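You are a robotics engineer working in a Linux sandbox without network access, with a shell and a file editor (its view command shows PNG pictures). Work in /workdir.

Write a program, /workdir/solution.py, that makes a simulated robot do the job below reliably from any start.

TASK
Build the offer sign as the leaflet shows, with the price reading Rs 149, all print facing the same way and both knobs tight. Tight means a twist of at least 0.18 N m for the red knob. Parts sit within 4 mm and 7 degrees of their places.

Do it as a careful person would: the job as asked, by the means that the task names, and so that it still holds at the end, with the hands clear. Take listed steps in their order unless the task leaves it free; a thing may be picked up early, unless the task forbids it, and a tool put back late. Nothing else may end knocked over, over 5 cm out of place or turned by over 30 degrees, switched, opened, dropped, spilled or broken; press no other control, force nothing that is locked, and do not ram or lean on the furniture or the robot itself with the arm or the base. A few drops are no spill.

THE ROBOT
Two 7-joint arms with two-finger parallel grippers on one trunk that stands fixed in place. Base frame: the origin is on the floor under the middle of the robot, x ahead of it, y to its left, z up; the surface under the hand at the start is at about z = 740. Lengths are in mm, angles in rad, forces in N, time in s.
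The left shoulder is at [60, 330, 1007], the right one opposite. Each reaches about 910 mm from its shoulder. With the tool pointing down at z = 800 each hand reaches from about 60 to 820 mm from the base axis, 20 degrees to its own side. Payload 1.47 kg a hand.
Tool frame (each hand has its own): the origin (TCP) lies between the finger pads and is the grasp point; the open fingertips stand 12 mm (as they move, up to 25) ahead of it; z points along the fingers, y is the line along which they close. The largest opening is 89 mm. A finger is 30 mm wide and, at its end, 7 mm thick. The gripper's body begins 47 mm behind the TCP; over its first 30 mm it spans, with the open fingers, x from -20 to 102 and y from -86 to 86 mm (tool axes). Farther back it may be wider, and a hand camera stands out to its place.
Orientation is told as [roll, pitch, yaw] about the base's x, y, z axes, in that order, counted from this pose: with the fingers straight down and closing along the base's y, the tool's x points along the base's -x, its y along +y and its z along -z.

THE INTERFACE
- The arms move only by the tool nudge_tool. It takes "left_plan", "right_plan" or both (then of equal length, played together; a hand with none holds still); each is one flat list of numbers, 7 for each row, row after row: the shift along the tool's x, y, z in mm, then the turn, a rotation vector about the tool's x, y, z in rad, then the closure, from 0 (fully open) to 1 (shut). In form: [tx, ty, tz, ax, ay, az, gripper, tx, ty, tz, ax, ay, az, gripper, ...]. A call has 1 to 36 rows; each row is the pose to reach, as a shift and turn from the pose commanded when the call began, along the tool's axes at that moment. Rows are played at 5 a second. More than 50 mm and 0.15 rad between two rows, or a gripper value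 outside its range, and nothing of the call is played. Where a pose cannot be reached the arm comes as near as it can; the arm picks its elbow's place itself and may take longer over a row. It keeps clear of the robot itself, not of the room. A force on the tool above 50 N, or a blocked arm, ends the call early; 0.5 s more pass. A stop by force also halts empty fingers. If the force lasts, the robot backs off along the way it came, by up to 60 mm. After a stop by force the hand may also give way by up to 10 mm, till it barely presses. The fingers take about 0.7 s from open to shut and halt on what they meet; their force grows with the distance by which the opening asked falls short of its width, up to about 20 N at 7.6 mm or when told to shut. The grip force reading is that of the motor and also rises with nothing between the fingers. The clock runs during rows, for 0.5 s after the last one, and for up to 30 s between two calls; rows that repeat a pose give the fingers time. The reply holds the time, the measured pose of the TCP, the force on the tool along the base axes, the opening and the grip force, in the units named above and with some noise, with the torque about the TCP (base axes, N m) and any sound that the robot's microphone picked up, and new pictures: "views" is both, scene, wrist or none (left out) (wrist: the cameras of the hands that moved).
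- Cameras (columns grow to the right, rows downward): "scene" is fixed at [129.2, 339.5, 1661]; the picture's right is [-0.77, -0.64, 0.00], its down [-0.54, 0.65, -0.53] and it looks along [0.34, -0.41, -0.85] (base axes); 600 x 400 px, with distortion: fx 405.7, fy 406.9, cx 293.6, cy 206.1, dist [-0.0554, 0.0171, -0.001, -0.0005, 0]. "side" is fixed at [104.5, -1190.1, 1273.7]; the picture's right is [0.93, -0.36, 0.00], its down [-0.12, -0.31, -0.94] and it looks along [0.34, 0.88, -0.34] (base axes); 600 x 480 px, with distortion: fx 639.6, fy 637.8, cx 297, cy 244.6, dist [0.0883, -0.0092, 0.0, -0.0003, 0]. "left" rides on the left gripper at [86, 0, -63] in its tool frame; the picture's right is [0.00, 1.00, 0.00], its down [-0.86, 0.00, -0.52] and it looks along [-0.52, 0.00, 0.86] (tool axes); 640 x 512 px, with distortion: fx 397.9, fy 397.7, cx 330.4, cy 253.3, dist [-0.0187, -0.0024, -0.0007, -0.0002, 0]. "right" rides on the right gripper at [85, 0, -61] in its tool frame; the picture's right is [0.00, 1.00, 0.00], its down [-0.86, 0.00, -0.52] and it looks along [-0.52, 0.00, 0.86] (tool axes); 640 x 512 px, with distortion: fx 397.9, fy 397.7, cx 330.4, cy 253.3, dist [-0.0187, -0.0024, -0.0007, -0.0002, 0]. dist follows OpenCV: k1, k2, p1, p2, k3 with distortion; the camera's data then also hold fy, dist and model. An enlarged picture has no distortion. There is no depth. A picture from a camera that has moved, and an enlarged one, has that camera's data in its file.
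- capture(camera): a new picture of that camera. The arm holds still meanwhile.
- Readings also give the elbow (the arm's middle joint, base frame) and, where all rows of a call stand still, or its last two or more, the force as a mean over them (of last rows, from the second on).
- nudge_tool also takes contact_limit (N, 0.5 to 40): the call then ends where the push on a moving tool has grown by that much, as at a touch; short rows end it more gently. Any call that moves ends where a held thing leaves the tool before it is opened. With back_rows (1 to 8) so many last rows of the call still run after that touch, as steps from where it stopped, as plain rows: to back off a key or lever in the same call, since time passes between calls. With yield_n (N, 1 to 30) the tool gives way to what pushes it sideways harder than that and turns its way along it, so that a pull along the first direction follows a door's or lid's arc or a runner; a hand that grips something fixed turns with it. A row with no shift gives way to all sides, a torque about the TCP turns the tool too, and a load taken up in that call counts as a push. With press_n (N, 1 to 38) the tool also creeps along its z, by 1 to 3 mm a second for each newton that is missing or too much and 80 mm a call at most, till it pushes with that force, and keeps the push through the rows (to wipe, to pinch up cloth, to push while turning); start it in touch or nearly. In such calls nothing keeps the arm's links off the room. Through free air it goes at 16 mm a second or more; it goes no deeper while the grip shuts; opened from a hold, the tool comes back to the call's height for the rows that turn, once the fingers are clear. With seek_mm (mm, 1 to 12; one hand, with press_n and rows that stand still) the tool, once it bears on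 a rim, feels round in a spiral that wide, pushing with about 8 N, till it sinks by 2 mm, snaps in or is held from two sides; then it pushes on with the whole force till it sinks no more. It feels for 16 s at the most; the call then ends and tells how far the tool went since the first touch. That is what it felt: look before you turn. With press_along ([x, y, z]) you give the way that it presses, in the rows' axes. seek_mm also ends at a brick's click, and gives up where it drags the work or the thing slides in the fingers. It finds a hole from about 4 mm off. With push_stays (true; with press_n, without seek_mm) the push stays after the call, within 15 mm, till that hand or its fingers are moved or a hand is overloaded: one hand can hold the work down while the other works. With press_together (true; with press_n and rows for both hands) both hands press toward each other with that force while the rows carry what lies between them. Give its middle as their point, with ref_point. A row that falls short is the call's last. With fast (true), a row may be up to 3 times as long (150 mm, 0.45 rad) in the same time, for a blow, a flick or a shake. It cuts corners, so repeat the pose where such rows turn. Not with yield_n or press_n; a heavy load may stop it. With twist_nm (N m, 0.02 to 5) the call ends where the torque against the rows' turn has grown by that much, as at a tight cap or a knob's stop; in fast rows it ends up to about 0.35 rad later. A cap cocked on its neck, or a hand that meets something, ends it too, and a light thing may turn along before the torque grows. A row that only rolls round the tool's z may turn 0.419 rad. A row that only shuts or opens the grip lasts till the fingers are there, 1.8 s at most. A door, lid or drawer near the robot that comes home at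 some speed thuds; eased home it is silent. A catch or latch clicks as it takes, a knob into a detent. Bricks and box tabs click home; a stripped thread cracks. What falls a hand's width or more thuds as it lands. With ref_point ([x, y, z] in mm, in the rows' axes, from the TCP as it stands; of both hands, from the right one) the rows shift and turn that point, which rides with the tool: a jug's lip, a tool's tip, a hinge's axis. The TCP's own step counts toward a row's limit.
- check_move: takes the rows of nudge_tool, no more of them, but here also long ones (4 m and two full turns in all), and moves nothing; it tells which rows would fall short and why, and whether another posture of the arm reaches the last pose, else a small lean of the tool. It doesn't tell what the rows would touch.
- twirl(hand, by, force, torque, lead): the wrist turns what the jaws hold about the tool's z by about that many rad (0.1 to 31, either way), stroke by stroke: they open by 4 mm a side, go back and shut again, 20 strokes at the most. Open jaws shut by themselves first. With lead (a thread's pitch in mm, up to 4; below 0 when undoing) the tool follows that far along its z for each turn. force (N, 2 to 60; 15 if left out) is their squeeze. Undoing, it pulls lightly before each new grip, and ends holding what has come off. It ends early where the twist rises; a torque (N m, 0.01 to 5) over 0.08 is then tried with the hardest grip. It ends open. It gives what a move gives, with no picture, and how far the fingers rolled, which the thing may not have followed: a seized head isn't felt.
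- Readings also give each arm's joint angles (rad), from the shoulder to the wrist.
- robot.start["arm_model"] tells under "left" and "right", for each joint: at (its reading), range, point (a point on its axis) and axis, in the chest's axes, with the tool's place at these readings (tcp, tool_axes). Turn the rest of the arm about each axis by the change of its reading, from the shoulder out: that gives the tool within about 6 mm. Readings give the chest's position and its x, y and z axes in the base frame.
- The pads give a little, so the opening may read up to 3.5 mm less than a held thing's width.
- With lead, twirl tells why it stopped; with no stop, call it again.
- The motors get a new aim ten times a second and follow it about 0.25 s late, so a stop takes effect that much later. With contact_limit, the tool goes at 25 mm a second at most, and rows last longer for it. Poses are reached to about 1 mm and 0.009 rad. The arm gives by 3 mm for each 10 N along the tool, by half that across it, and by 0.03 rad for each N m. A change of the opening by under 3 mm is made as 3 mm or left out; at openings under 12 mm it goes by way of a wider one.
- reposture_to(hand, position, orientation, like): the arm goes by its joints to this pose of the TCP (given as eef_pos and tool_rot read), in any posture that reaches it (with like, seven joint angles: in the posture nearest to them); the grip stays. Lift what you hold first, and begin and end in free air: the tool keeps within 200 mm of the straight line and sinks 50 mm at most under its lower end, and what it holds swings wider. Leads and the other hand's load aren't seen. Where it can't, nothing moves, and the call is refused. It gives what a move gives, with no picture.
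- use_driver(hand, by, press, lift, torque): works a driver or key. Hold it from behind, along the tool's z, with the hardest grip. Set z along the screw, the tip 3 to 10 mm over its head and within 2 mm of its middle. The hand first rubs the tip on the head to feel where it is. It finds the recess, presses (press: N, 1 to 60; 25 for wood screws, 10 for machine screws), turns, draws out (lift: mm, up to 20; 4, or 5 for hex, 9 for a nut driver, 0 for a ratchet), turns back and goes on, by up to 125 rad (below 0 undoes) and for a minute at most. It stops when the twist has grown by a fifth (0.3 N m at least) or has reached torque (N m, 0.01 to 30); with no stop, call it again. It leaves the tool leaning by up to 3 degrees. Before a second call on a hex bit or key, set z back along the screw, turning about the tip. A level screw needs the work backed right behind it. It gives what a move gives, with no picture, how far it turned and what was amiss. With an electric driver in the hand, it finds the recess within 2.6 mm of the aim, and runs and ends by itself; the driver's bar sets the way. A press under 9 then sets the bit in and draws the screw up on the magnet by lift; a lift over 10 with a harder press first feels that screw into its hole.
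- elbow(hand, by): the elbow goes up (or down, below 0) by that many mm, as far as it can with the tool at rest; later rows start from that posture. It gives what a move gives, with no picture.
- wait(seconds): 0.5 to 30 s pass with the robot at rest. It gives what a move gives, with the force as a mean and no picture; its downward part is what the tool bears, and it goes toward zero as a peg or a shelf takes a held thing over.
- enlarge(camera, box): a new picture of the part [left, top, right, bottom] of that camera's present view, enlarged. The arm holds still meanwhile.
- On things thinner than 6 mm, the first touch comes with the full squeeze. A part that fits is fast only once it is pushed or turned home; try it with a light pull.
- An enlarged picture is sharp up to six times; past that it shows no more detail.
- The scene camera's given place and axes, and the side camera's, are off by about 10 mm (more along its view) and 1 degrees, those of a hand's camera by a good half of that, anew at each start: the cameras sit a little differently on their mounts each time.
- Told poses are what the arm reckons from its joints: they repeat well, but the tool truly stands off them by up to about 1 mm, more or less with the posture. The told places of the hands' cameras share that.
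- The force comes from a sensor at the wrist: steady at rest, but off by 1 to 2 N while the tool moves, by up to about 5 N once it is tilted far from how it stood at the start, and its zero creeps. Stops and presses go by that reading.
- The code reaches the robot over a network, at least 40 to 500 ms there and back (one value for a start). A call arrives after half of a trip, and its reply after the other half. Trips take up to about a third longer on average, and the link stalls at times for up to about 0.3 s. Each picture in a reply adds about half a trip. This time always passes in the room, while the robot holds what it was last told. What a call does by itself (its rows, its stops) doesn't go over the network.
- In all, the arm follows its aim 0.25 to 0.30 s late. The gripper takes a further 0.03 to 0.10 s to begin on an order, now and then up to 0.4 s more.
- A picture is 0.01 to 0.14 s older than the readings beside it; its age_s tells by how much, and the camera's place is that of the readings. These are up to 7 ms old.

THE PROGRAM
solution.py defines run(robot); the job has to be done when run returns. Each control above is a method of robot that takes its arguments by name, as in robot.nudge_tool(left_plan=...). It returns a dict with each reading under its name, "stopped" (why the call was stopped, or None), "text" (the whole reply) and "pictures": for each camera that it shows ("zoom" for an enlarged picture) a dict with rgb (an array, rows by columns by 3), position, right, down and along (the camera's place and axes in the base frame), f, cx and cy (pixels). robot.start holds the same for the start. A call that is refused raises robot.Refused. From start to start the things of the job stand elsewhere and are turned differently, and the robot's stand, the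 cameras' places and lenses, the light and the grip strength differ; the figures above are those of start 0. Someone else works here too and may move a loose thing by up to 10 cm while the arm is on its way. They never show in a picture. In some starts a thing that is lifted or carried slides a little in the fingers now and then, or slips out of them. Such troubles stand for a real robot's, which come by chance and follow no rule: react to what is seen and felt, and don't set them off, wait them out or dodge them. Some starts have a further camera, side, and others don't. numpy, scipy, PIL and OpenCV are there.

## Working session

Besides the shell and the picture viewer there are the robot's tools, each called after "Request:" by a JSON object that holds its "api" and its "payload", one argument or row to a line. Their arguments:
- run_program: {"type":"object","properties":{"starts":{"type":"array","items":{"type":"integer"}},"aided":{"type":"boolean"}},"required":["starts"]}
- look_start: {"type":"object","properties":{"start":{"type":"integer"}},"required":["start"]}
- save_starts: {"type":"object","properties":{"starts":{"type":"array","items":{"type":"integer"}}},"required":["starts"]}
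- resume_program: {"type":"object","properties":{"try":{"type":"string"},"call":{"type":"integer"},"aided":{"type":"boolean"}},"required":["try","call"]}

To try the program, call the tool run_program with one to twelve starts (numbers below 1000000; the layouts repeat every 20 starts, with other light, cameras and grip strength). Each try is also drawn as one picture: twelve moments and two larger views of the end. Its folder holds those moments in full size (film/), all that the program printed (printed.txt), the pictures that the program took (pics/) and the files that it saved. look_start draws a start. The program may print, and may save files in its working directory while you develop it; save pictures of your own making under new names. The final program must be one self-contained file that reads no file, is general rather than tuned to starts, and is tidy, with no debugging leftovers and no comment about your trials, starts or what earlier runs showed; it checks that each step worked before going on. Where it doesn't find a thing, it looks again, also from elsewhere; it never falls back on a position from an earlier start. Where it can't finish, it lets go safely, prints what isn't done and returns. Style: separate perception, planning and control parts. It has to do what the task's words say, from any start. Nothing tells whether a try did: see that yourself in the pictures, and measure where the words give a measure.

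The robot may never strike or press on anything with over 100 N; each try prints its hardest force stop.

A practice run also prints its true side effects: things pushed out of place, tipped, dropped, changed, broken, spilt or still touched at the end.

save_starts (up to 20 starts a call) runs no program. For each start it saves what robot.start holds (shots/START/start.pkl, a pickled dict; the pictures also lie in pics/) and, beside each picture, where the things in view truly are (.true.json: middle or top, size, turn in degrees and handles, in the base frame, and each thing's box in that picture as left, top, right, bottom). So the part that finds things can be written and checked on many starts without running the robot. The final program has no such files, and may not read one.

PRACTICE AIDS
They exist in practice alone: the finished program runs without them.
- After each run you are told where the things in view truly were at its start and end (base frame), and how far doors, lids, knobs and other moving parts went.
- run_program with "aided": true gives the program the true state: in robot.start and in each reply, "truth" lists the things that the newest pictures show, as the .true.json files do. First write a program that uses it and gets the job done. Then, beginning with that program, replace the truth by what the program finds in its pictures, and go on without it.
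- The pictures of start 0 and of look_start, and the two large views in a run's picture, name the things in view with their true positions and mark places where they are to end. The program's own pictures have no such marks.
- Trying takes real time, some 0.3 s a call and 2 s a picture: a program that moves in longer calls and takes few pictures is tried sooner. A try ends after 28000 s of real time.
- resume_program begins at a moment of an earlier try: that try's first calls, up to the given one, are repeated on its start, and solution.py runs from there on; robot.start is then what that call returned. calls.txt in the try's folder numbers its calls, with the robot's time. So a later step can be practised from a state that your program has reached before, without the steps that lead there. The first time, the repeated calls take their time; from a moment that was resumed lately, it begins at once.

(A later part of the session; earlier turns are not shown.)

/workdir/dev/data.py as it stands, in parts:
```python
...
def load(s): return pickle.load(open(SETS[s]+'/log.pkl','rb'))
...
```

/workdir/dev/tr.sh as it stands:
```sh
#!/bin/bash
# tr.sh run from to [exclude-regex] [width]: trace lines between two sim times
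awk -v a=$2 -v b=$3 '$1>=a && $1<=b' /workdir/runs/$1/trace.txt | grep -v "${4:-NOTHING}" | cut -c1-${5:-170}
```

Request:
{"api": "run_program", "payload": {
  "starts": [61,63,64,67,68,69]
}}

```text
start 61: the program ran to its end; ended at 1272 s after 707 calls; force stops 0; side effects: none; picture: runs/029_start61/film.png
truly, at the start (base frame, mm): sign foot middle [686.0, -22.0, 757.0], turned -130.0 degrees; sign post middle [567.0, 193.0, 824.0], turned -91.0 degrees; sign post middle [637.0, 193.0, 824.0], turned -91.0 degrees; red price rail middle [659.0, 341.0, 763.0], turned 13.0 degrees; rupee price block middle [628.0, -305.0, 781.0], turned -91.0 degrees; one price block middle [704.0, -231.0, 781.0], turned -91.0 degrees; four price block middle [702.0, -375.0, 781.0], turned -91.0 degrees; nine price block middle [629.0, -230.0, 781.0], turned -91.0 degrees; black top rail middle [637.0, 263.0, 768.0], turned -1.0 degrees; offer poster middle [775.0, -304.0, 781.0], turned -91.0 degrees; red knob middle [572.0, -261.0, 754.0], turned 89.0 degrees; red knob middle [570.0, -341.0, 754.0], turned 89.0 degrees; seven price block middle [627.0, -377.0, 781.0], turned -91.0 degrees; five price block middle [703.0, -303.0, 781.0], turned -91.0 degrees; price block tray middle [668.0, -303.0, 752.0], turned -91.0 degrees; sign frame tray middle [637.0, 268.0, 754.0], turned -91.0 degrees
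truly, at the end (base frame, mm): sign foot middle [554.0, -24.0, 757.0], turned -109.0 degrees; sign post middle [522.0, -119.0, 830.0], turned 67.0 degrees; sign post middle [586.0, 70.0, 830.0], turned 158.0 degrees; red price rail middle [554.0, -25.0, 815.0], turned -109.0 degrees; rupee price block middle [573.0, 32.0, 846.0], turned -108.0 degrees; one price block middle [559.0, -6.0, 846.0], turned -108.0 degrees; four price block middle [548.0, -43.0, 846.0], turned -108.0 degrees; nine price block middle [534.0, -83.0, 846.0], turned -109.0 degrees; black top rail middle [553.0, -25.0, 900.0], turned -109.0 degrees; offer poster middle [775.0, -304.0, 781.0], turned -91.0 degrees; red knob middle [522.0, -119.0, 905.0], turned 129.0 degrees; red knob middle [586.0, 70.0, 905.0], turned 134.0 degrees; seven price block middle [627.0, -377.0, 781.0], turned -91.0 degrees
1269s take_anyhow !! the poster can't be grasped
Stopped, as the poster can't be grasped. Not done: fit the poster, check the sign.
sim 1272s cpu 83s calls 707

start 63: the program ran to its end; ended at 1345 s after 761 calls; force stops 0; side effects: none; picture: runs/029_start63/film.png
truly, at the start (base frame, mm): sign foot middle [552.0, -61.0, 757.0], turned -13.0 degrees; sign post middle [414.0, 249.0, 824.0], turned -110.0 degrees; sign post middle [480.0, 225.0, 824.0], turned -110.0 degrees; red price rail middle [528.0, 356.0, 763.0], turned -20.0 degrees; rupee price block middle [475.0, -268.0, 781.0], turned -90.0 degrees; one price block middle [550.0, -193.0, 781.0], turned -90.0 degrees; four price block middle [550.0, -337.0, 781.0], turned -90.0 degrees; nine price block middle [475.0, -193.0, 781.0], turned -90.0 degrees; black top rail middle [482.0, 273.0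, 768.0], turned 164.0 degrees; offer poster middle [622.0, -265.0, 781.0], turned -90.0 degrees; red knob middle [418.0, -225.0, 754.0], turned 90.0 degrees; red knob middle [418.0, -305.0, 754.0], turned 90.0 degrees; sign frame tray middle [506.0, 295.0, 754.0], turned -110.0 degrees; five price block middle [550.0, -265.0, 781.0], turned -90.0 degrees; seven price block middle [475.0, -340.0, 781.0], turned -90.0 degrees; price block tray middle [515.0, -265.0, 752.0], turned -90.0 degrees
truly, at the end (base frame, mm): sign foot middle [506.0, -48.0, 757.0], turned -13.0 degrees; sign post middle [409.0, -25.0, 830.0], turned 164.0 degrees; sign post middle [603.0, -71.0, 830.0], turned 72.0 degrees; red price rail middle [506.0, -48.0, 815.0], turned -13.0 degrees; rupee price block middle [448.0, -35.0, 846.0], turned -13.0 degrees; one price block middle [488.0, -44.0, 846.0], turned -13.0 degrees; four price block middle [525.0, -53.0, 846.0], turned -13.0 degrees; nine price block middle [565.0, -63.0, 846.0], turned -13.0 degrees; black top rail middle [505.0, -47.0, 900.0], turned 167.0 degrees; offer poster middle [506.0, -48.0, 932.0], turned -13.0 degrees; red knob middle [603.0, -71.0, 905.0], turned 52.0 degrees; red knob middle [409.0, -25.0, 905.0], turned 55.0 degrees; seven price block middle [474.0, -340.0, 781.0], turned -90.0 degrees; sign frame tray middle [506.0, 295.0, 754.0], turned -110.0 degrees; five price block middle [549.0, -265.0, 781.0], turned -90.0 degrees; price block tray middle [514.0, -265.0, 752.0], turned -90.0 degrees
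The sign is built.
sim 1344s cpu 66s calls 761

start 64: the program ran to its end; ended at 1311 s after 692 calls; force stops 0; side effects: none; picture: runs/029_start64/film.png
truly, at the start (base frame, mm): sign foot middle [610.0, -8.0, 757.0], turned 174.0 degrees; sign post middle [508.0, 265.0, 824.0], turned -91.0 degrees; sign post middle [578.0, 264.0, 824.0], turned -91.0 degrees; red price rail middle [543.0, 396.0, 763.0], turned 176.0 degrees; rupee price block middle [517.0, -221.0, 781.0], turned -86.0 degrees; one price block middle [587.0, -142.0, 781.0], turned -86.0 degrees; four price block middle [596.0, -286.0, 781.0], turned -86.0 degrees; nine price block middle [512.0, -147.0, 781.0], turned -86.0 degrees; black top rail middle [553.0, 469.0, 753.0], turned -5.0 degrees; offer poster middle [664.0, -209.0, 781.0], turned -86.0 degrees; red knob middle [458.0, -182.0, 754.0], turned 94.0 degrees; red knob middle [463.0, -262.0, 754.0], turned 94.0 degrees; seven price block middle [522.0, -293.0, 781.0], turned -86.0 degrees; five price block middle [592.0, -214.0, 781.0], turned -86.0 degrees; price block tray middle [557.0, -216.0, 752.0], turned -86.0 degrees
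truly, at the end (base frame, mm): sign foot middle [547.0, 1.0, 757.0], turned 175.0 degrees; sign post middle [447.0, 11.0, 830.0], turned -100.0 degrees; sign post middle [647.0, -8.0, 830.0], turned 171.0 degrees; red price rail middle [547.0, 1.0, 815.0], turned 175.0 degrees; rupee price block middle [606.0, -5.0, 846.0], turned 175.0 degrees; one price block middle [566.0, -1.0, 846.0], turned 174.0 degrees; four price block middle [527.0, 4.0, 846.0], turned 172.0 degrees; nine price block middle [485.0, 7.0, 846.0], turned 175.0 degrees; black top rail middle [548.0, 1.0, 900.0], turned -5.0 degrees; offer poster middle [548.0, 1.0, 932.0], turned 175.0 degrees; red knob middle [447.0, 11.0, 905.0], turned 55.0 degrees; red knob middle [647.0, -8.0, 905.0], turned -120.0 degrees; seven price block middle [520.0, -294.0, 781.0], turned -86.0 degrees; sign frame tray middle [579.0, 338.0, 754.0], turned -91.0 degrees
162s pick !! the fingers met something at the post
167s pick !! there is no clear way for the left hand
The sign is built.
sim 1310s cpu 64s calls 692

start 67: the program ran to its end; ended at 1538 s after 708 calls; force stops 0; side effects: none; picture: runs/029_start67/film.png
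truly, at the start (base frame, mm): sign foot middle [593.0, -29.0, 757.0], turned -13.0 degrees; sign post middle [478.0, 223.0, 824.0], turned -94.0 degrees; sign post middle [548.0, 219.0, 824.0], turned -94.0 degrees; red price rail middle [550.0, 414.0, 754.0], turned 176.0 degrees; rupee price block middle [536.0, -265.0, 781.0], turned -100.0 degrees; one price block middle [623.0, -204.0, 781.0], turned -100.0 degrees; four price block middle [598.0, -346.0, 781.0], turned -100.0 degrees; nine price block middle [549.0, -191.0, 781.0], turned -100.0 degrees; black top rail middle [553.0, 288.0, 768.0], turned -4.0 degrees; offer poster middle [682.0, -288.0, 781.0], turned -100.0 degrees; red knob middle [488.0, -213.0, 754.0], turned 80.0 degrees; red knob middle [474.0, -292.0, 754.0], turned 80.0 degrees; seven price block middle [524.0, -336.0, 781.0], turned -100.0 degrees; sign frame tray middle [553.0, 293.0, 754.0], turned -94.0 degrees; five price block middle [611.0, -275.0, 781.0], turned -100.0 degrees; price block tray middle [576.0, -269.0, 752.0], turned -100.0 degrees
truly, at the end (base frame, mm): sign foot middle [540.0, -3.0, 757.0], turned -2.0 degrees; sign post middle [640.0, -7.0, 830.0], turned 84.0 degrees; sign post middle [440.0, 2.0, 830.0], turned -95.0 degrees; red price rail middle [540.0, -2.0, 815.0], turned -2.0 degrees; rupee price block middle [480.0, 0.0, 846.0], turned -2.0 degrees; one price block middle [521.0, -2.0, 846.0], turned -3.0 degrees; four price block middle [559.0, -4.0, 846.0], turned -2.0 degrees; nine price block middle [602.0, -6.0, 846.0], turned -2.0 degrees; black top rail middle [541.0, -2.0, 900.0], turned -2.0 degrees; offer poster middle [541.0, -2.0, 932.0], turned -2.0 degrees; red knob middle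 [640.0, -7.0, 905.0], turned 59.0 degrees; red knob middle [440.0, 2.0, 905.0], turned 55.0 degrees; seven price block middle [523.0, -336.0, 781.0], turned -100.0 degrees; sign frame tray middle [553.0, 293.0, 754.0], turned -94.0 degrees
The sign is built.
sim 1537s cpu 66s calls 708

start 68: the program ran to its end; ended at 1245 s after 709 calls; force stops 0; side effects: none; picture: runs/029_start68/film.png
truly, at the start (base frame, mm): sign foot middle [533.0, 43.0, 757.0], turned -17.0 degrees; sign post middle [445.0, 270.0, 824.0], turned -90.0 degrees; sign post middle [515.0, 270.0, 824.0], turned -90.0 degrees; red price rail middle [451.0, 425.0, 763.0], turned -155.0 degrees; rupee price block middle [477.0, -211.0, 781.0], turned -87.0 degrees; one price block middle [549.0, -133.0, 781.0], turned -87.0 degrees; four price block middle [612.0, -335.0, 773.0], turned -18.0 degrees; nine price block middle [474.0, -137.0, 781.0], turned -87.0 degrees; black top rail middle [515.0, 340.0, 768.0], turned 0.0 degrees; offer poster middle [624.0, -202.0, 781.0], turned -87.0 degrees; red knob middle [418.0, -171.0, 754.0], turned 93.0 degrees; red knob middle [422.0, -251.0, 754.0], turned 93.0 degrees; seven price block middle [480.0, -283.0, 781.0], turned -87.0 degrees; five price block middle [552.0, -205.0, 781.0], turned -87.0 degrees; sign frame tray middle [515.0, 345.0, 754.0], turned -90.0 degrees; price block tray middle [517.0, -207.0, 752.0], turned -87.0 degrees
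truly, at the end (base frame, mm): sign foot middle [505.0, 50.0, 757.0], turned -19.0 degrees; sign post middle [410.0, 82.0, 830.0], turned -112.0 degrees; sign post middle [599.0, 17.0, 830.0], turned 68.0 degrees; red price rail middle [505.0, 50.0, 815.0], turned -19.0 degrees; rupee price block middle [448.0, 68.0, 846.0], turned -20.0 degrees; one price block middle [487.0, 55.0, 846.0], turned -19.0 degrees; four price block middle [523.0, 43.0, 846.0], turned -19.0 degrees; nine price block middle [563.0, 29.0, 846.0], turned -19.0 degrees; black top rail middle [504.0, 49.0, 900.0], turned -18.0 degrees; offer poster middle [505.0, 48.0, 932.0], turned -18.0 degrees; red knob middle [599.0, 17.0, 905.0], turned 46.0 degrees; red knob middle [409.0, 81.0, 905.0], turned 47.0 degrees; seven price block middle [480.0, -283.0, 781.0], turned -87.0 degrees; sign frame tray middle [515.0, 345.0, 754.0], turned -90.0 degrees
The sign is built.
sim 1245s cpu 67s calls 709

start 69: the program ran to its end; ended at 1275 s after 737 calls; force stops 0; side effects: none; picture: runs/029_start69/film.png
truly, at the start (base frame, mm): sign foot middle [486.0, -98.0, 757.0], turned 155.0 degrees; sign post middle [462.0, 116.0, 824.0], turned -79.0 degrees; sign post middle [530.0, 129.0, 824.0], turned -79.0 degrees; red price rail middle [518.0, 257.0, 763.0], turned 7.0 degrees; rupee price block middle [470.0, -368.0, 781.0], turned -94.0 degrees; one price block middle [551.0, -299.0, 781.0], turned -94.0 degrees; four price block middle [540.0, -443.0, 781.0], turned -94.0 degrees; nine price block middle [476.0, -294.0, 781.0], turned -94.0 degrees; black top rail middle [517.0, 198.0, 768.0], turned 11.0 degrees; offer poster middle [617.0, -377.0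, 781.0], turned -94.0 degrees; red knob middle [417.0, -321.0, 754.0], turned 86.0 degrees; red knob middle [410.0, -401.0, 754.0], turned 86.0 degrees; five price block middle [545.0, -371.0, 781.0], turned -94.0 degrees; seven price block middle [465.0, -440.0, 781.0], turned -94.0 degrees; price block tray middle [510.0, -369.0, 752.0], turned -94.0 degrees; sign frame tray middle [516.0, 203.0, 754.0], turned -79.0 degrees
truly, at the end (base frame, mm): sign foot middle [475.0, -68.0, 757.0], turned 172.0 degrees; sign post middle [376.0, -53.0, 830.0], turned -102.0 degrees; sign post middle [575.0, -82.0, 830.0], turned 79.0 degrees; red price rail middle [475.0, -68.0, 815.0], turned 172.0 degrees; rupee price block middle [534.0, -76.0, 846.0], turned 172.0 degrees; one price block middle [494.0, -70.0, 846.0], turned 172.0 degrees; four price block middle [456.0, -65.0, 846.0], turned 171.0 degrees; nine price block middle [414.0, -59.0, 846.0], turned 171.0 degrees; black top rail middle [475.0, -68.0, 900.0], turned -8.0 degrees; offer poster middle [476.0, -69.0, 932.0], turned 172.0 degrees; red knob middle [575.0, -83.0, 905.0], turned 54.0 degrees; red knob middle [376.0, -54.0, 905.0], turned 56.0 degrees; seven price block middle [464.0, -440.0, 781.0], turned -94.0 degrees; five price block middle [544.0, -371.0, 781.0], turned -94.0 degrees; price block tray middle [509.0, -368.0, 752.0], turned -94.0 degrees
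The sign is built.
sim 1275s cpu 66s calls 737
```

```bash
cd /workdir; dev/tr.sh 029_start64 135 185 NOTHING 200; echo; dev/tr.sh 029_start61 1255 1300 NOTHING 200; for s in 61 63 64 67 68 69; do grep -h "gone?" runs/029_start$s/trace.txt | awk '{for(i=1;i<=NF;i++) if($i ~ /^s0\./) printf "%s:%s ", $5,$i}' | sed 's/@[^:]*:/:/g'; echo; done
```

```text
  135 #56 p13  find_sign
  149 #63 p15   follow foot s0.84 c1.00 [0.91 0.81] [234 249] d [-19.8   0.3   0.1] [-0.  0. -0.]
  149 #63 p15 install post foot [-100.0,0,12]
  149 #63 p15  pick post@[578.0, 263.6, 823.6] y2 l0 G([0, 0, 101] a[0.0, 0.0, -1.0] w12)
  158 #67 p16   follow post s0.75 c1.00 [0.8  0.8  0.75 0.69] [135 137 105 140] d [ 0.  -0.4 -0.1] [-0.5 -0.  -2.6]
  158 #67 p16   follow post s0.67 c1.00 [0.72] [132] d [ 0.4 -0.4 -0. ] [-0.4 -0.  -4. ]
  162 #69 p16   >> nudge_tool {'contact_limit': 6} stopped in row 2 (left hand): the force on the tool changed by as much as was asked; the commanded pose now lies on the row's line, as far along as t
  162 #69 p16   !! Setback the fingers met something at the post
  162 #69 p16 recover
  165 #71 p16  = set_fingers 50 -> 49.9 0.0N
  167 #72 p16 install post foot [-100.0,0,12]
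  167 #72 p16  pick post@[578.0, 263.3, 823.5] y0 l0 G([0, 0, 125] a[0.0, 0.0, -1.0] w12)
  167 #72 p16   !! Setback there is no clear way for the left hand
  167 #72 p16 recover
  170 #74 p16  = set_fingers 50 -> 49.9 0.0N
  171 #75 p16 install post foot [-100.0,0,12]
  171 #75 p16  pick post@[578.0, 263.3, 823.5] y0 l0 G([0, 0, 125] a[0.0, 0.0, -1.0] w12)
  174 #78 p17   follow post s0.74 c1.00 [0.8  0.76 0.73 0.74] [137 105 132 150] d [ 0.1 -0.1 -0.3] [-0.   0.  -1.2]
  180 #81 p17   = wrench [0.0, 0.0, 0.2, -0.01, 0.0, 0.01] at [578.2, 263.5, 871.3] w40.0
  181 #82 p17   = set_fingers 0 -> 12.1 27.4N
  184 #84 p17   = wrench [-0.1, -0.1, -0.7, 0.02, -0.01, 0.0] at [578.1, 263.8, 888.8] w12.1

 1256 #694 p83  = wrench [0.1, -0.8, 0.1, 0.11, 0.01, -0.01] at [523.7, -126.8, 930.8] w27.4
 1258 #696 p83  = wrench [-0.5, -0.5, -0.1, 0.07, 0.01, 0.06] at [523.6, -126.7, 930.8] w26.6
 1260 #698 p83  = wrench [-0.2, 0.0, -0.1, 0.02, 0.05, 0.2] at [523.5, -126.6, 930.8] w26.6
 1262 #700 p83  = wrench [-0.4, -0.6, 0.1, 0.07, 0.0, 0.29] at [522.7, -126.5, 930.9] w26.6
 1264 #702 p83  = wrench [-0.3, -0.1, 0.0, 0.05, 0.04, 0.27] at [522.5, -126.3, 930.9] w27.4
 1266 #704 p83  = wrench [0.2, -0.7, 0.0, 0.1, -0.03, 0.24] at [521.9, -126.3, 930.9] w27.8
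 1267 #705 p83  = set_fingers 36 -> 36.3 0.1N
 1269 #706 p83 install poster top rail [0,0,10]
 1269 #706 p83  take_anyhow poster@[773.2, -304.4, 779.5] y-90 l3
 1269 #706 p83   !! Unfinished the poster can't be grasped
 1269 #706 p83 park right

top:s0.73 knob:s0.77 knob:s0.74 
top:s0.80 knob:s0.65 knob:s0.75 
top:s0.72 knob:s0.85 knob:s0.75 
top:s0.70 knob:s0.75 knob:s0.81 
top:s0.84 knob:s0.78 knob:s0.75 
```

View /workdir/runs/029_start61/film.png

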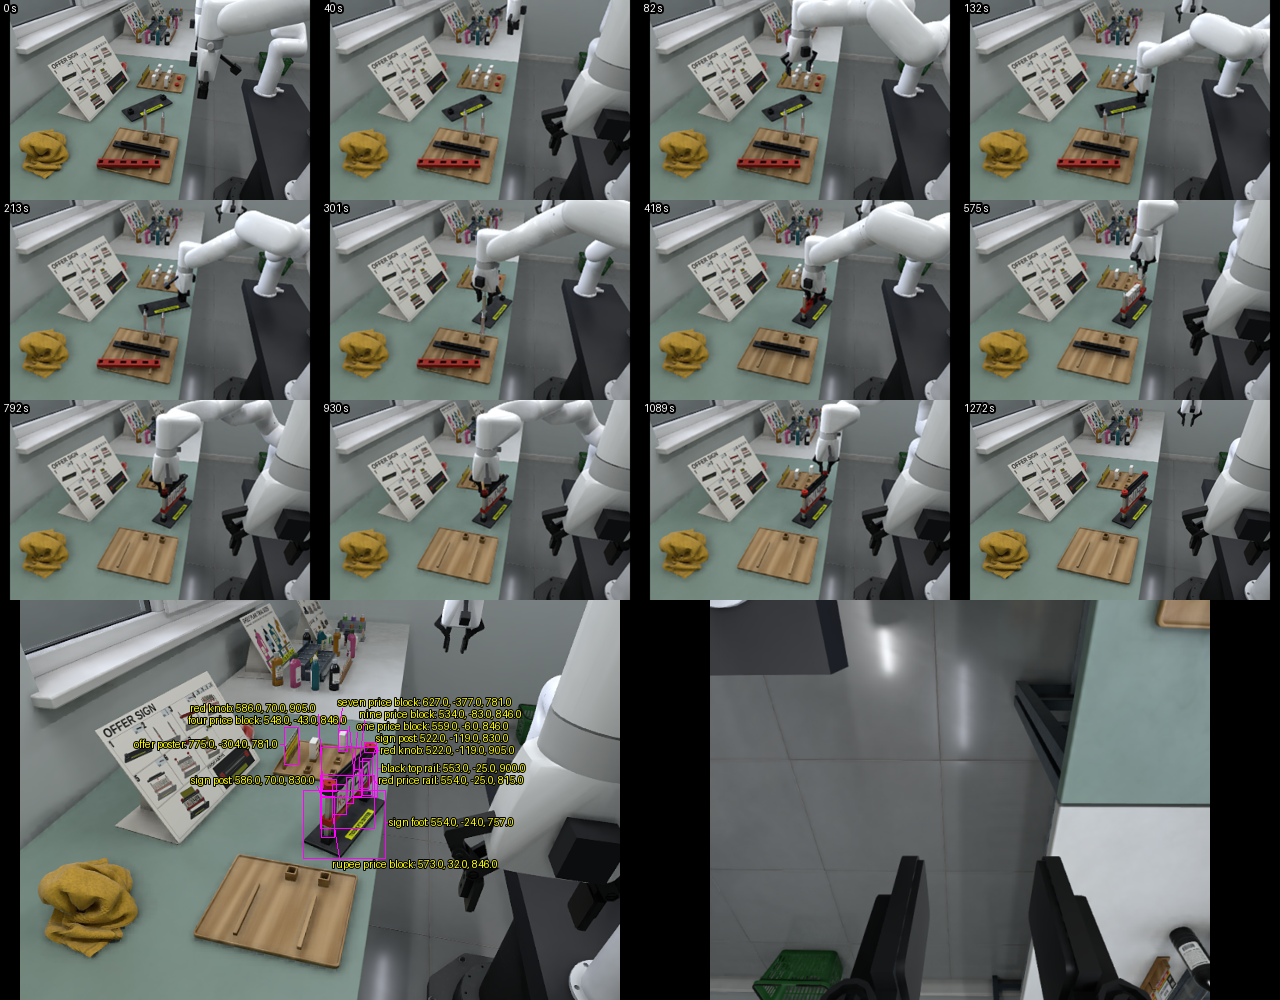

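```bash
cd /workdir; python - <<'E'
import json,glob,pickle,numpy as np
for s in range(20):
    T={}
    for f in glob.glob(f'shots/{s}/**/*.true.json',recursive=True):
        d=json.load(open(f)); d=d if isinstance(d,list) else d.get('things',d)
        for t in d: T[t['name']]=t
    st=pickle.load(open(f'shots/{s}/start.pkl','rb'))
    p=T.get('offer poster'); tr=T.get('price block tray')
    if p:
        c=np.array(p['centre']); sh=np.array([60,330*np.sign(c[1])])
        print(s,c,p['yaw'],round(np.linalg.norm(c[:2]-sh)),tr and tr['centre'],st['chest position'])
m=st['arm_model']['right']; P=np.array(m['point']); print(np.round(P),np.round(m['range'],2))
E
```

```text
0 [ 573. -313.  781.] -89.0 513 [466.0, -314.0, 752.0] [-0.2, -0.3, 1006.9]
1 [ 775. -304.  781.] -91.0 715 [668.0, -303.0, 752.0] [-0.0, -0.1, 1006.8]
2 [ 651. -217.  781.] -93.0 602 [542.0, -211.0, 752.0] [-0.0, -0.1, 1006.9]
3 [ 622. -265.  781.] -90.0 566 [515.0, -265.0, 752.0] [-0.1, 0.1, 1007.0]
4 [ 664. -209.  781.] -86.0 616 [557.0, -216.0, 752.0] [0.1, 0.1, 1007.0]
5 [ 599. -323.  781.] -96.0 539 [491.0, -311.0, 752.0] [0.2, -0.1, 1006.9]
6 [ 761. -267.  781.] -96.0 704 [654.0, -257.0, 752.0] [0.1, 0.3, 1006.9]
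7 [ 682. -288.  781.] -100.0 623 [576.0, -269.0, 752.0] [0.0, -0.0, 1006.9]
8 [ 624. -202.  781.] -87.0 578 [517.0, -207.0, 752.0] [-0.2, -0.1, 1007.1]
9 [ 617. -377.  781.] -94.0 559 [510.0, -369.0, 752.0] [-0.0, -0.0, 1007.0]
10 [ 590. -311.  781.] -91.0 530 [483.0, -309.0, 752.0] [0.1, 0.1, 1007.1]
11 [ 638. -172.  781.] -97.0 599 [531.0, -159.0, 752.0] [0.1, -0.1, 1007.0]
12 [ 690. -419.  781.] -103.0 636 None [0.1, 0.3, 1006.9]
13 [ 636. -303.  781.] -91.0 577 [529.0, -301.0, 752.0] [-0.3, -0.1, 1006.9]
14 [ 719. -282.  781.] -95.0 661 [612.0, -272.0, 752.0] [-0.0, -0.0, 1007.1]
15 [ 741. -248.  781.] -99.0 686 [633.0, -230.0, 752.0] [-0.2, -0.2, 1007.1]
16 [ 721. -265.  781.] -93.0 664 [614.0, -260.0, 752.0] [-0.1, 0.1, 1007.0]
17 [ 657. -205.  781.] -92.0 610 [550.0, -201.0, 752.0] [0.1, 0.1, 1007.0]
18 [ 717. -302.  781.] -91.0 658 [610.0, -300.0, 752.0] [0.0, 0.1, 1007.1]
19 [ 652. -230.  781.] -93.0 600 [545.0, -225.0, 752.0] [-0.0, -0.0, 1007.0]
[[  60. -330.    0.]
 [  60. -330.    0.]
 [  41. -472.  255.]
 [  84. -448.  272.]
 [ 365. -239.  291.]
 [ 365. -239.  291.]
 [ 422. -189.  194.]] [[-3.05  3.05]
 [-2.02  2.06]
 [-3.05  3.05]
 [-0.05  3.16]
 [-3.05  3.05]
 [-1.66  3.11]
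 [-3.05  3.05]]
```

```bash
cd /workdir; cat dev/calls.py; python dev/calls.py 029_start64 63 78 | cut -c1-220; python - <<'E'
import pickle
s,L=pickle.load(open('runs/029_start64/rec.pkl','rb'))
print(L[68][2]['text'][:1500])
E
```

```text
"""calls.py run from to: the readings of recorded calls"""
import sys,pickle,numpy as np
start,log=pickle.load(open('/workdir/runs/%s/rec.pkl'%sys.argv[1],'rb'))
for c in range(int(sys.argv[2]),int(sys.argv[3])+1):
    n,k,q=log[c-1]; h=k.get('hand') or k.get('camera') or next((a[:-5] for a in k if 'plan' in a),None) or h
    if n!='capture' and h+'_eef_pos' in q: print(c,n[:5],h[0],q[h+'_eef_pos'],q[h+'_wrist_force'],q[h+'_wrist_torque'],q[h+'_gripper_width'],(q.get('stopped') or '')[:40])
64 nudge l [565.8, 234.4, 981.4] [-0.3, 0.0, -0.2] [0.02, -0.03, 0.01] 40.0 
65 nudge l [577.3, 263.2, 902.7] [0.0, 0.0, 0.0] [0.01, 0.0, 0.01] 40.0 
66 wait l [577.3, 263.2, 902.7] [-0.1, 0.0, 0.0] [0.01, -0.01, 0.01] 40.0 
68 nudge l [577.7, 263.7, 902.6] [0.1, -0.1, 0.0] [0.01, 0.01, 0.01] 40.0 
69 nudge l [577.7, 263.3, 855.2] [0.1, -0.2, 0.5] [0.03, 0.01, 0.01] 40.0 stopped in row 2 (left hand): the force 
70 wait l [577.8, 263.3, 855.2] [0.0, -0.2, 0.3] [0.04, -0.01, 0.01] 40.0 
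71 nudge l [577.8, 263.3, 855.2] [-0.1, 0.1, -0.1] [-0.01, -0.01, 0.01] 49.9 
72 nudge l [578.0, 263.3, 895.4] [0.0, -0.2, 0.0] [0.03, 0.01, 0.01] 49.9 
73 wait l [578.0, 263.3, 895.2] [0.0, -0.2, -0.1] [0.03, 0.0, 0.01] 49.9 
74 nudge l [578.0, 263.3, 895.2] [0.0, 0.1, 0.0] [-0.02, 0.0, 0.01] 49.9 
75 nudge l [577.5, 263.7, 935.7] [0.2, 0.1, -0.1] [-0.01, 0.03, 0.01] 49.9 
76 nudge l [577.4, 263.6, 925.8] [-0.2, -0.2, 0.0] [0.03, -0.03, 0.01] 40.0 
77 wait l [577.6, 263.6, 926.0] [0.0, 0.0, 0.1] [0.01, -0.01, 0.01] 40.0 
clock: 162.4
left_eef_pos: [577.7, 263.3, 855.2]
left_tool_rot: [0.0, 0.005, -3.14]
left_wrist_force: [0.1, -0.2, 0.5]
left_wrist_torque: [0.03, 0.01, 0.01]
left_gripper_width: 40.0
left_gripper_force: 0.1
left_joint angles: [0.255, 0.304, -0.134, 1.995, 0.052, 0.841, 0.093]
left_elbow: [195.0, 302.0, 1271.0]
right_eef_pos: [331.1, -480.4, 1080.3]
right_tool_rot: [0.0, 0.003, -1.571]
right_wrist_force: [-0.3, -0.4, -0.3]
right_wrist_torque: [0.06, -0.06, 0.01]
right_gripper_width: 88.7
right_gripper_force: 0.1
right_joint angles: [-0.339, -0.576, -0.122, 2.234, -0.065, 1.482, -2.007]
right_elbow: [-51.0, -298.1, 1281.0]
left joints allow a turn about the tool's z of: [3.316, -3.491]
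chest position: [0.1, -0.0, 1007.2]
chest axes: [[1.0, 0.0, 0.0], [0.0, 1.0, 0.0], [0.0, 0.0, 1.0]]
stopped in row 2 (left hand): the force on the tool changed by as much as was asked; the commanded pose now lies on the row's line, as far along as the tool got
```

```bash
cd /workdir; cat src/a_geom.py | sed -n 1,203p
```

```text
import copy
import itertools
from contextlib import suppress
from dataclasses import dataclass, field
from functools import cached_property

import cv2
import numpy as np
from scipy.linalg import expm
from scipy.ndimage import gaussian_filter1d
from scipy.optimize import least_squares
from scipy.spatial.transform import Rotation

# =============================================================================
# Geometry
# =============================================================================

EX, EY, EZ = np.eye(3)
TOOL_DOWN = np.diag([-1.0, 1.0, -1.0])


def unit(v):
    v = np.asarray(v, float)
    return v / np.maximum(np.linalg.norm(v, axis=-1, keepdims=True), 1e-12)


def turn(axis, degrees):
    return Rotation.from_rotvec(unit(axis) * np.radians(degrees)).as_matrix()


def pose(position=(0, 0, 0), rotation=np.eye(3)):
    T = np.eye(4)
    T[:3, :3], T[:3, 3] = rotation, position
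    return T


def inverse(T):
    return pose(-T[:3, :3].T @ T[:3, 3], T[:3, :3].T)


def apply(T, points):
    return np.asarray(points, float) @ T[:3, :3].T + T[:3, 3]


def shifted(T, by):
    return pose(T[:3, 3] + by, T[:3, :3])


def raised(T, height):
    return shifted(T, height * EZ)


def stepped(T, step):
    """T after a small shift and a turn about its own origin, both in its parent's axes."""
    return pose(T[:3, 3] + step[:3], Rotation.from_rotvec(step[3:]).as_matrix() @ T[:3, :3])


def difference(T, reference):
    """The step that takes reference to T."""
    spin = Rotation.from_matrix(T[:3, :3] @ reference[:3, :3].T).as_rotvec()
    return np.r_[T[:3, 3] - reference[:3, 3], spin]


def twisted(T, twist):
    """T after a screw motion that is given about the base frame's origin."""
    generator = np.zeros((4, 4))
    generator[:3, :3], generator[:3, 3] = np.cross(np.eye(3), twist[3:]), twist[:3]
    return expm(generator) @ T


def spread(frame, shifts, turns):
    """Six twists that span an uncertainty of so many mm and degrees along a frame's axes."""
    axes, sizes = frame[:3, :3], np.r_[np.ones(3) * shifts, np.ones(3) * np.radians(turns)]
    return np.block([[axes, np.cross(frame[:3, 3], axes.T).T], [np.zeros((3, 3)), axes]]) * sizes


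def gap(A, B):
    """Distance in mm and angle in degrees between two poses."""
    step = difference(A, B)
    return np.linalg.norm(step[:3]), np.degrees(np.linalg.norm(step[3:]))


def heading(vector):
    return np.degrees(np.arctan2(vector[1], vector[0]))


def lean(T):
    """Angle in degrees between a pose's z axis and the vertical."""
    return np.degrees(np.arccos(np.clip(T[2, 2], -1, 1)))


def wrap(degrees):
    return (degrees + 180) % 360 - 180


class Shape:
    """A rigid thing as boxes that hide and collide, and edges that show in pictures.

    A thing that isn't of one tone has marks instead: a tone and the points that show it.
    """

    def __init__(self, tone, symmetry=1):
        self.tone, self.symmetry = tone, symmetry
        self.boxes = np.zeros((0, 2, 3))
        self.edges = np.zeros((0, 13))
        self.marks = None

    def edge(self, a, b, normal, other=None, radius=0.0):
        """An edge between the faces with these normals, or a line on one face."""
        a, b = np.asarray(a, float), np.asarray(b, float)
        count = max(1, int(round(np.linalg.norm(b - a))))
        points = a + (np.arange(count)[:, None] + 0.5) / count * (b - a)
        rest = np.r_[unit(b - a), normal, normal if other is None else other, radius]
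        self.edges = np.vstack([self.edges, np.c_[points, np.tile(rest, (count, 1))]])

    def solid(self, low, high):
        self.boxes = np.concatenate([self.boxes, [[low, high]]])

    def box(self, low, high, radius=0.0):
        """A solid box with its twelve, possibly rounded, edges."""
        self.solid(low, high)
        ends = np.array([low, high], float) + [[radius], [-radius]]
        for k, i, j in ((0, 1, 2), (1, 2, 0), (2, 0, 1)):
            for side_i, side_j in itertools.product((0, 1), repeat=2):
                a, b = ends.copy()
                a[i] = b[i] = ends[side_i, i]
                a[j] = b[j] = ends[side_j, j]
                self.edge(a, b, np.eye(3)[i] * (2 * side_i - 1), np.eye(3)[j] * (2 * side_j - 1), radius)

    def block(self, length, width, bottom, top, radius=0.0, x=0.0):
        self.box((x - length / 2, -width / 2, bottom), (x + length / 2, width / 2, top), radius)

    def outline(self, corners, normal):
        for a, b in zip(corners, np.roll(corners, -1, axis=0)):
            self.edge(a, b, normal)

    def rectangle(self, x, y, z, length, width, up=1):
        corners = [(x + i * length / 2, y + j * width / 2, z) for i, j in ((-1, -1), (1, -1), (1, 1), (-1, 1))]
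        self.outline(corners, up * EZ)

    def circle(self, x, z, radius, up=1):
        angles = np.linspace(0, 2 * np.pi, 24, endpoint=False)
        self.outline([(x + radius * np.cos(a), radius * np.sin(a), z) for a in angles], up * EZ)

    def prism(self, sides, radius, bottom, top):
        """An upright regular prism with a corner on the x axis."""
        rays = [turn(EZ, 180 * k / sides) @ EX for k in range(2 * sides + 1)]
        for k in range(0, 2 * sides, 2):
            a, b, face = radius * rays[k], radius * rays[k + 2], rays[k + 1]
            self.edge(a + top * EZ, b + top * EZ, face, EZ)
            self.edge(a + bottom * EZ, b + bottom * EZ, face, -EZ)
            self.edge(a + bottom * EZ, a + top * EZ, face, turn(EZ, -360 / sides) @ face)

    def rod(self, radius, bottom, top):
        """The two flanks of an upright cylinder."""
        for normal in (EX, EY, -EX, -EY):
            self.edge(bottom * EZ, top * EZ, normal, np.cross(EZ, normal), -radius)

    @cached_property
    def corners(self):
        return box_corners(self.boxes).reshape(-1, 3)

    @cached_property
    def core(self):
        """Points that lie well inside."""
        return np.vstack([lattice(low + np.minimum(3, (high - low) / 2), high - np.minimum(3, (high - low) / 2), 10)
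                          for low, high in self.boxes])

    @cached_property
    def skin(self):
        """Points all over the surface."""
        clouds = [(lattice(low, high, 7), low, high) for low, high in self.boxes]
        return np.vstack([cloud[((cloud == low) | (cloud == high)).any(axis=1)] for cloud, low, high in clouds])

    @cached_property
    def middle(self):
        return (self.boxes.min(axis=(0, 1)) + self.boxes.max(axis=(0, 1))) / 2


def lattice(low, high, spacing):
    """Evenly spread points that fill a box."""
    lines = [np.linspace(a, b, int(np.ceil((b - a) / spacing)) + 1) for a, b in zip(low, high)]
    return np.stack(np.meshgrid(*lines, indexing="ij"), axis=-1).reshape(-1, len(lines))


def box_corners(boxes):
    return boxes[:, np.array(list(itertools.product((0, 1), repeat=3))), [0, 1, 2]]


def hidden(points, eye, boxes, shrink):
    """Which of the points the boxes hide from the eye."""
    low, high = boxes[:, 0] + shrink, boxes[:, 1] - shrink
    rays = points - eye
    slope = 1 / np.where(np.abs(rays) < 1e-9, 1e-9, rays)[:, None]
    near, far = (low - eye) * slope, (high - eye) * slope
    enter, leave = np.minimum(near, far).max(axis=2), np.maximum(near, far).min(axis=2)
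    return ((enter < leave) & (enter < 1) & (leave > 0)).any(axis=1)


def distance(points, boxes):
    """The least distance from the points to the boxes, along the boxes' axes; below zero inside."""
    outside = np.maximum(boxes[:, 0] - points[:, None], points[:, None] - boxes[:, 1])
    return outside.max(axis=2).min(initial=np.inf)
```

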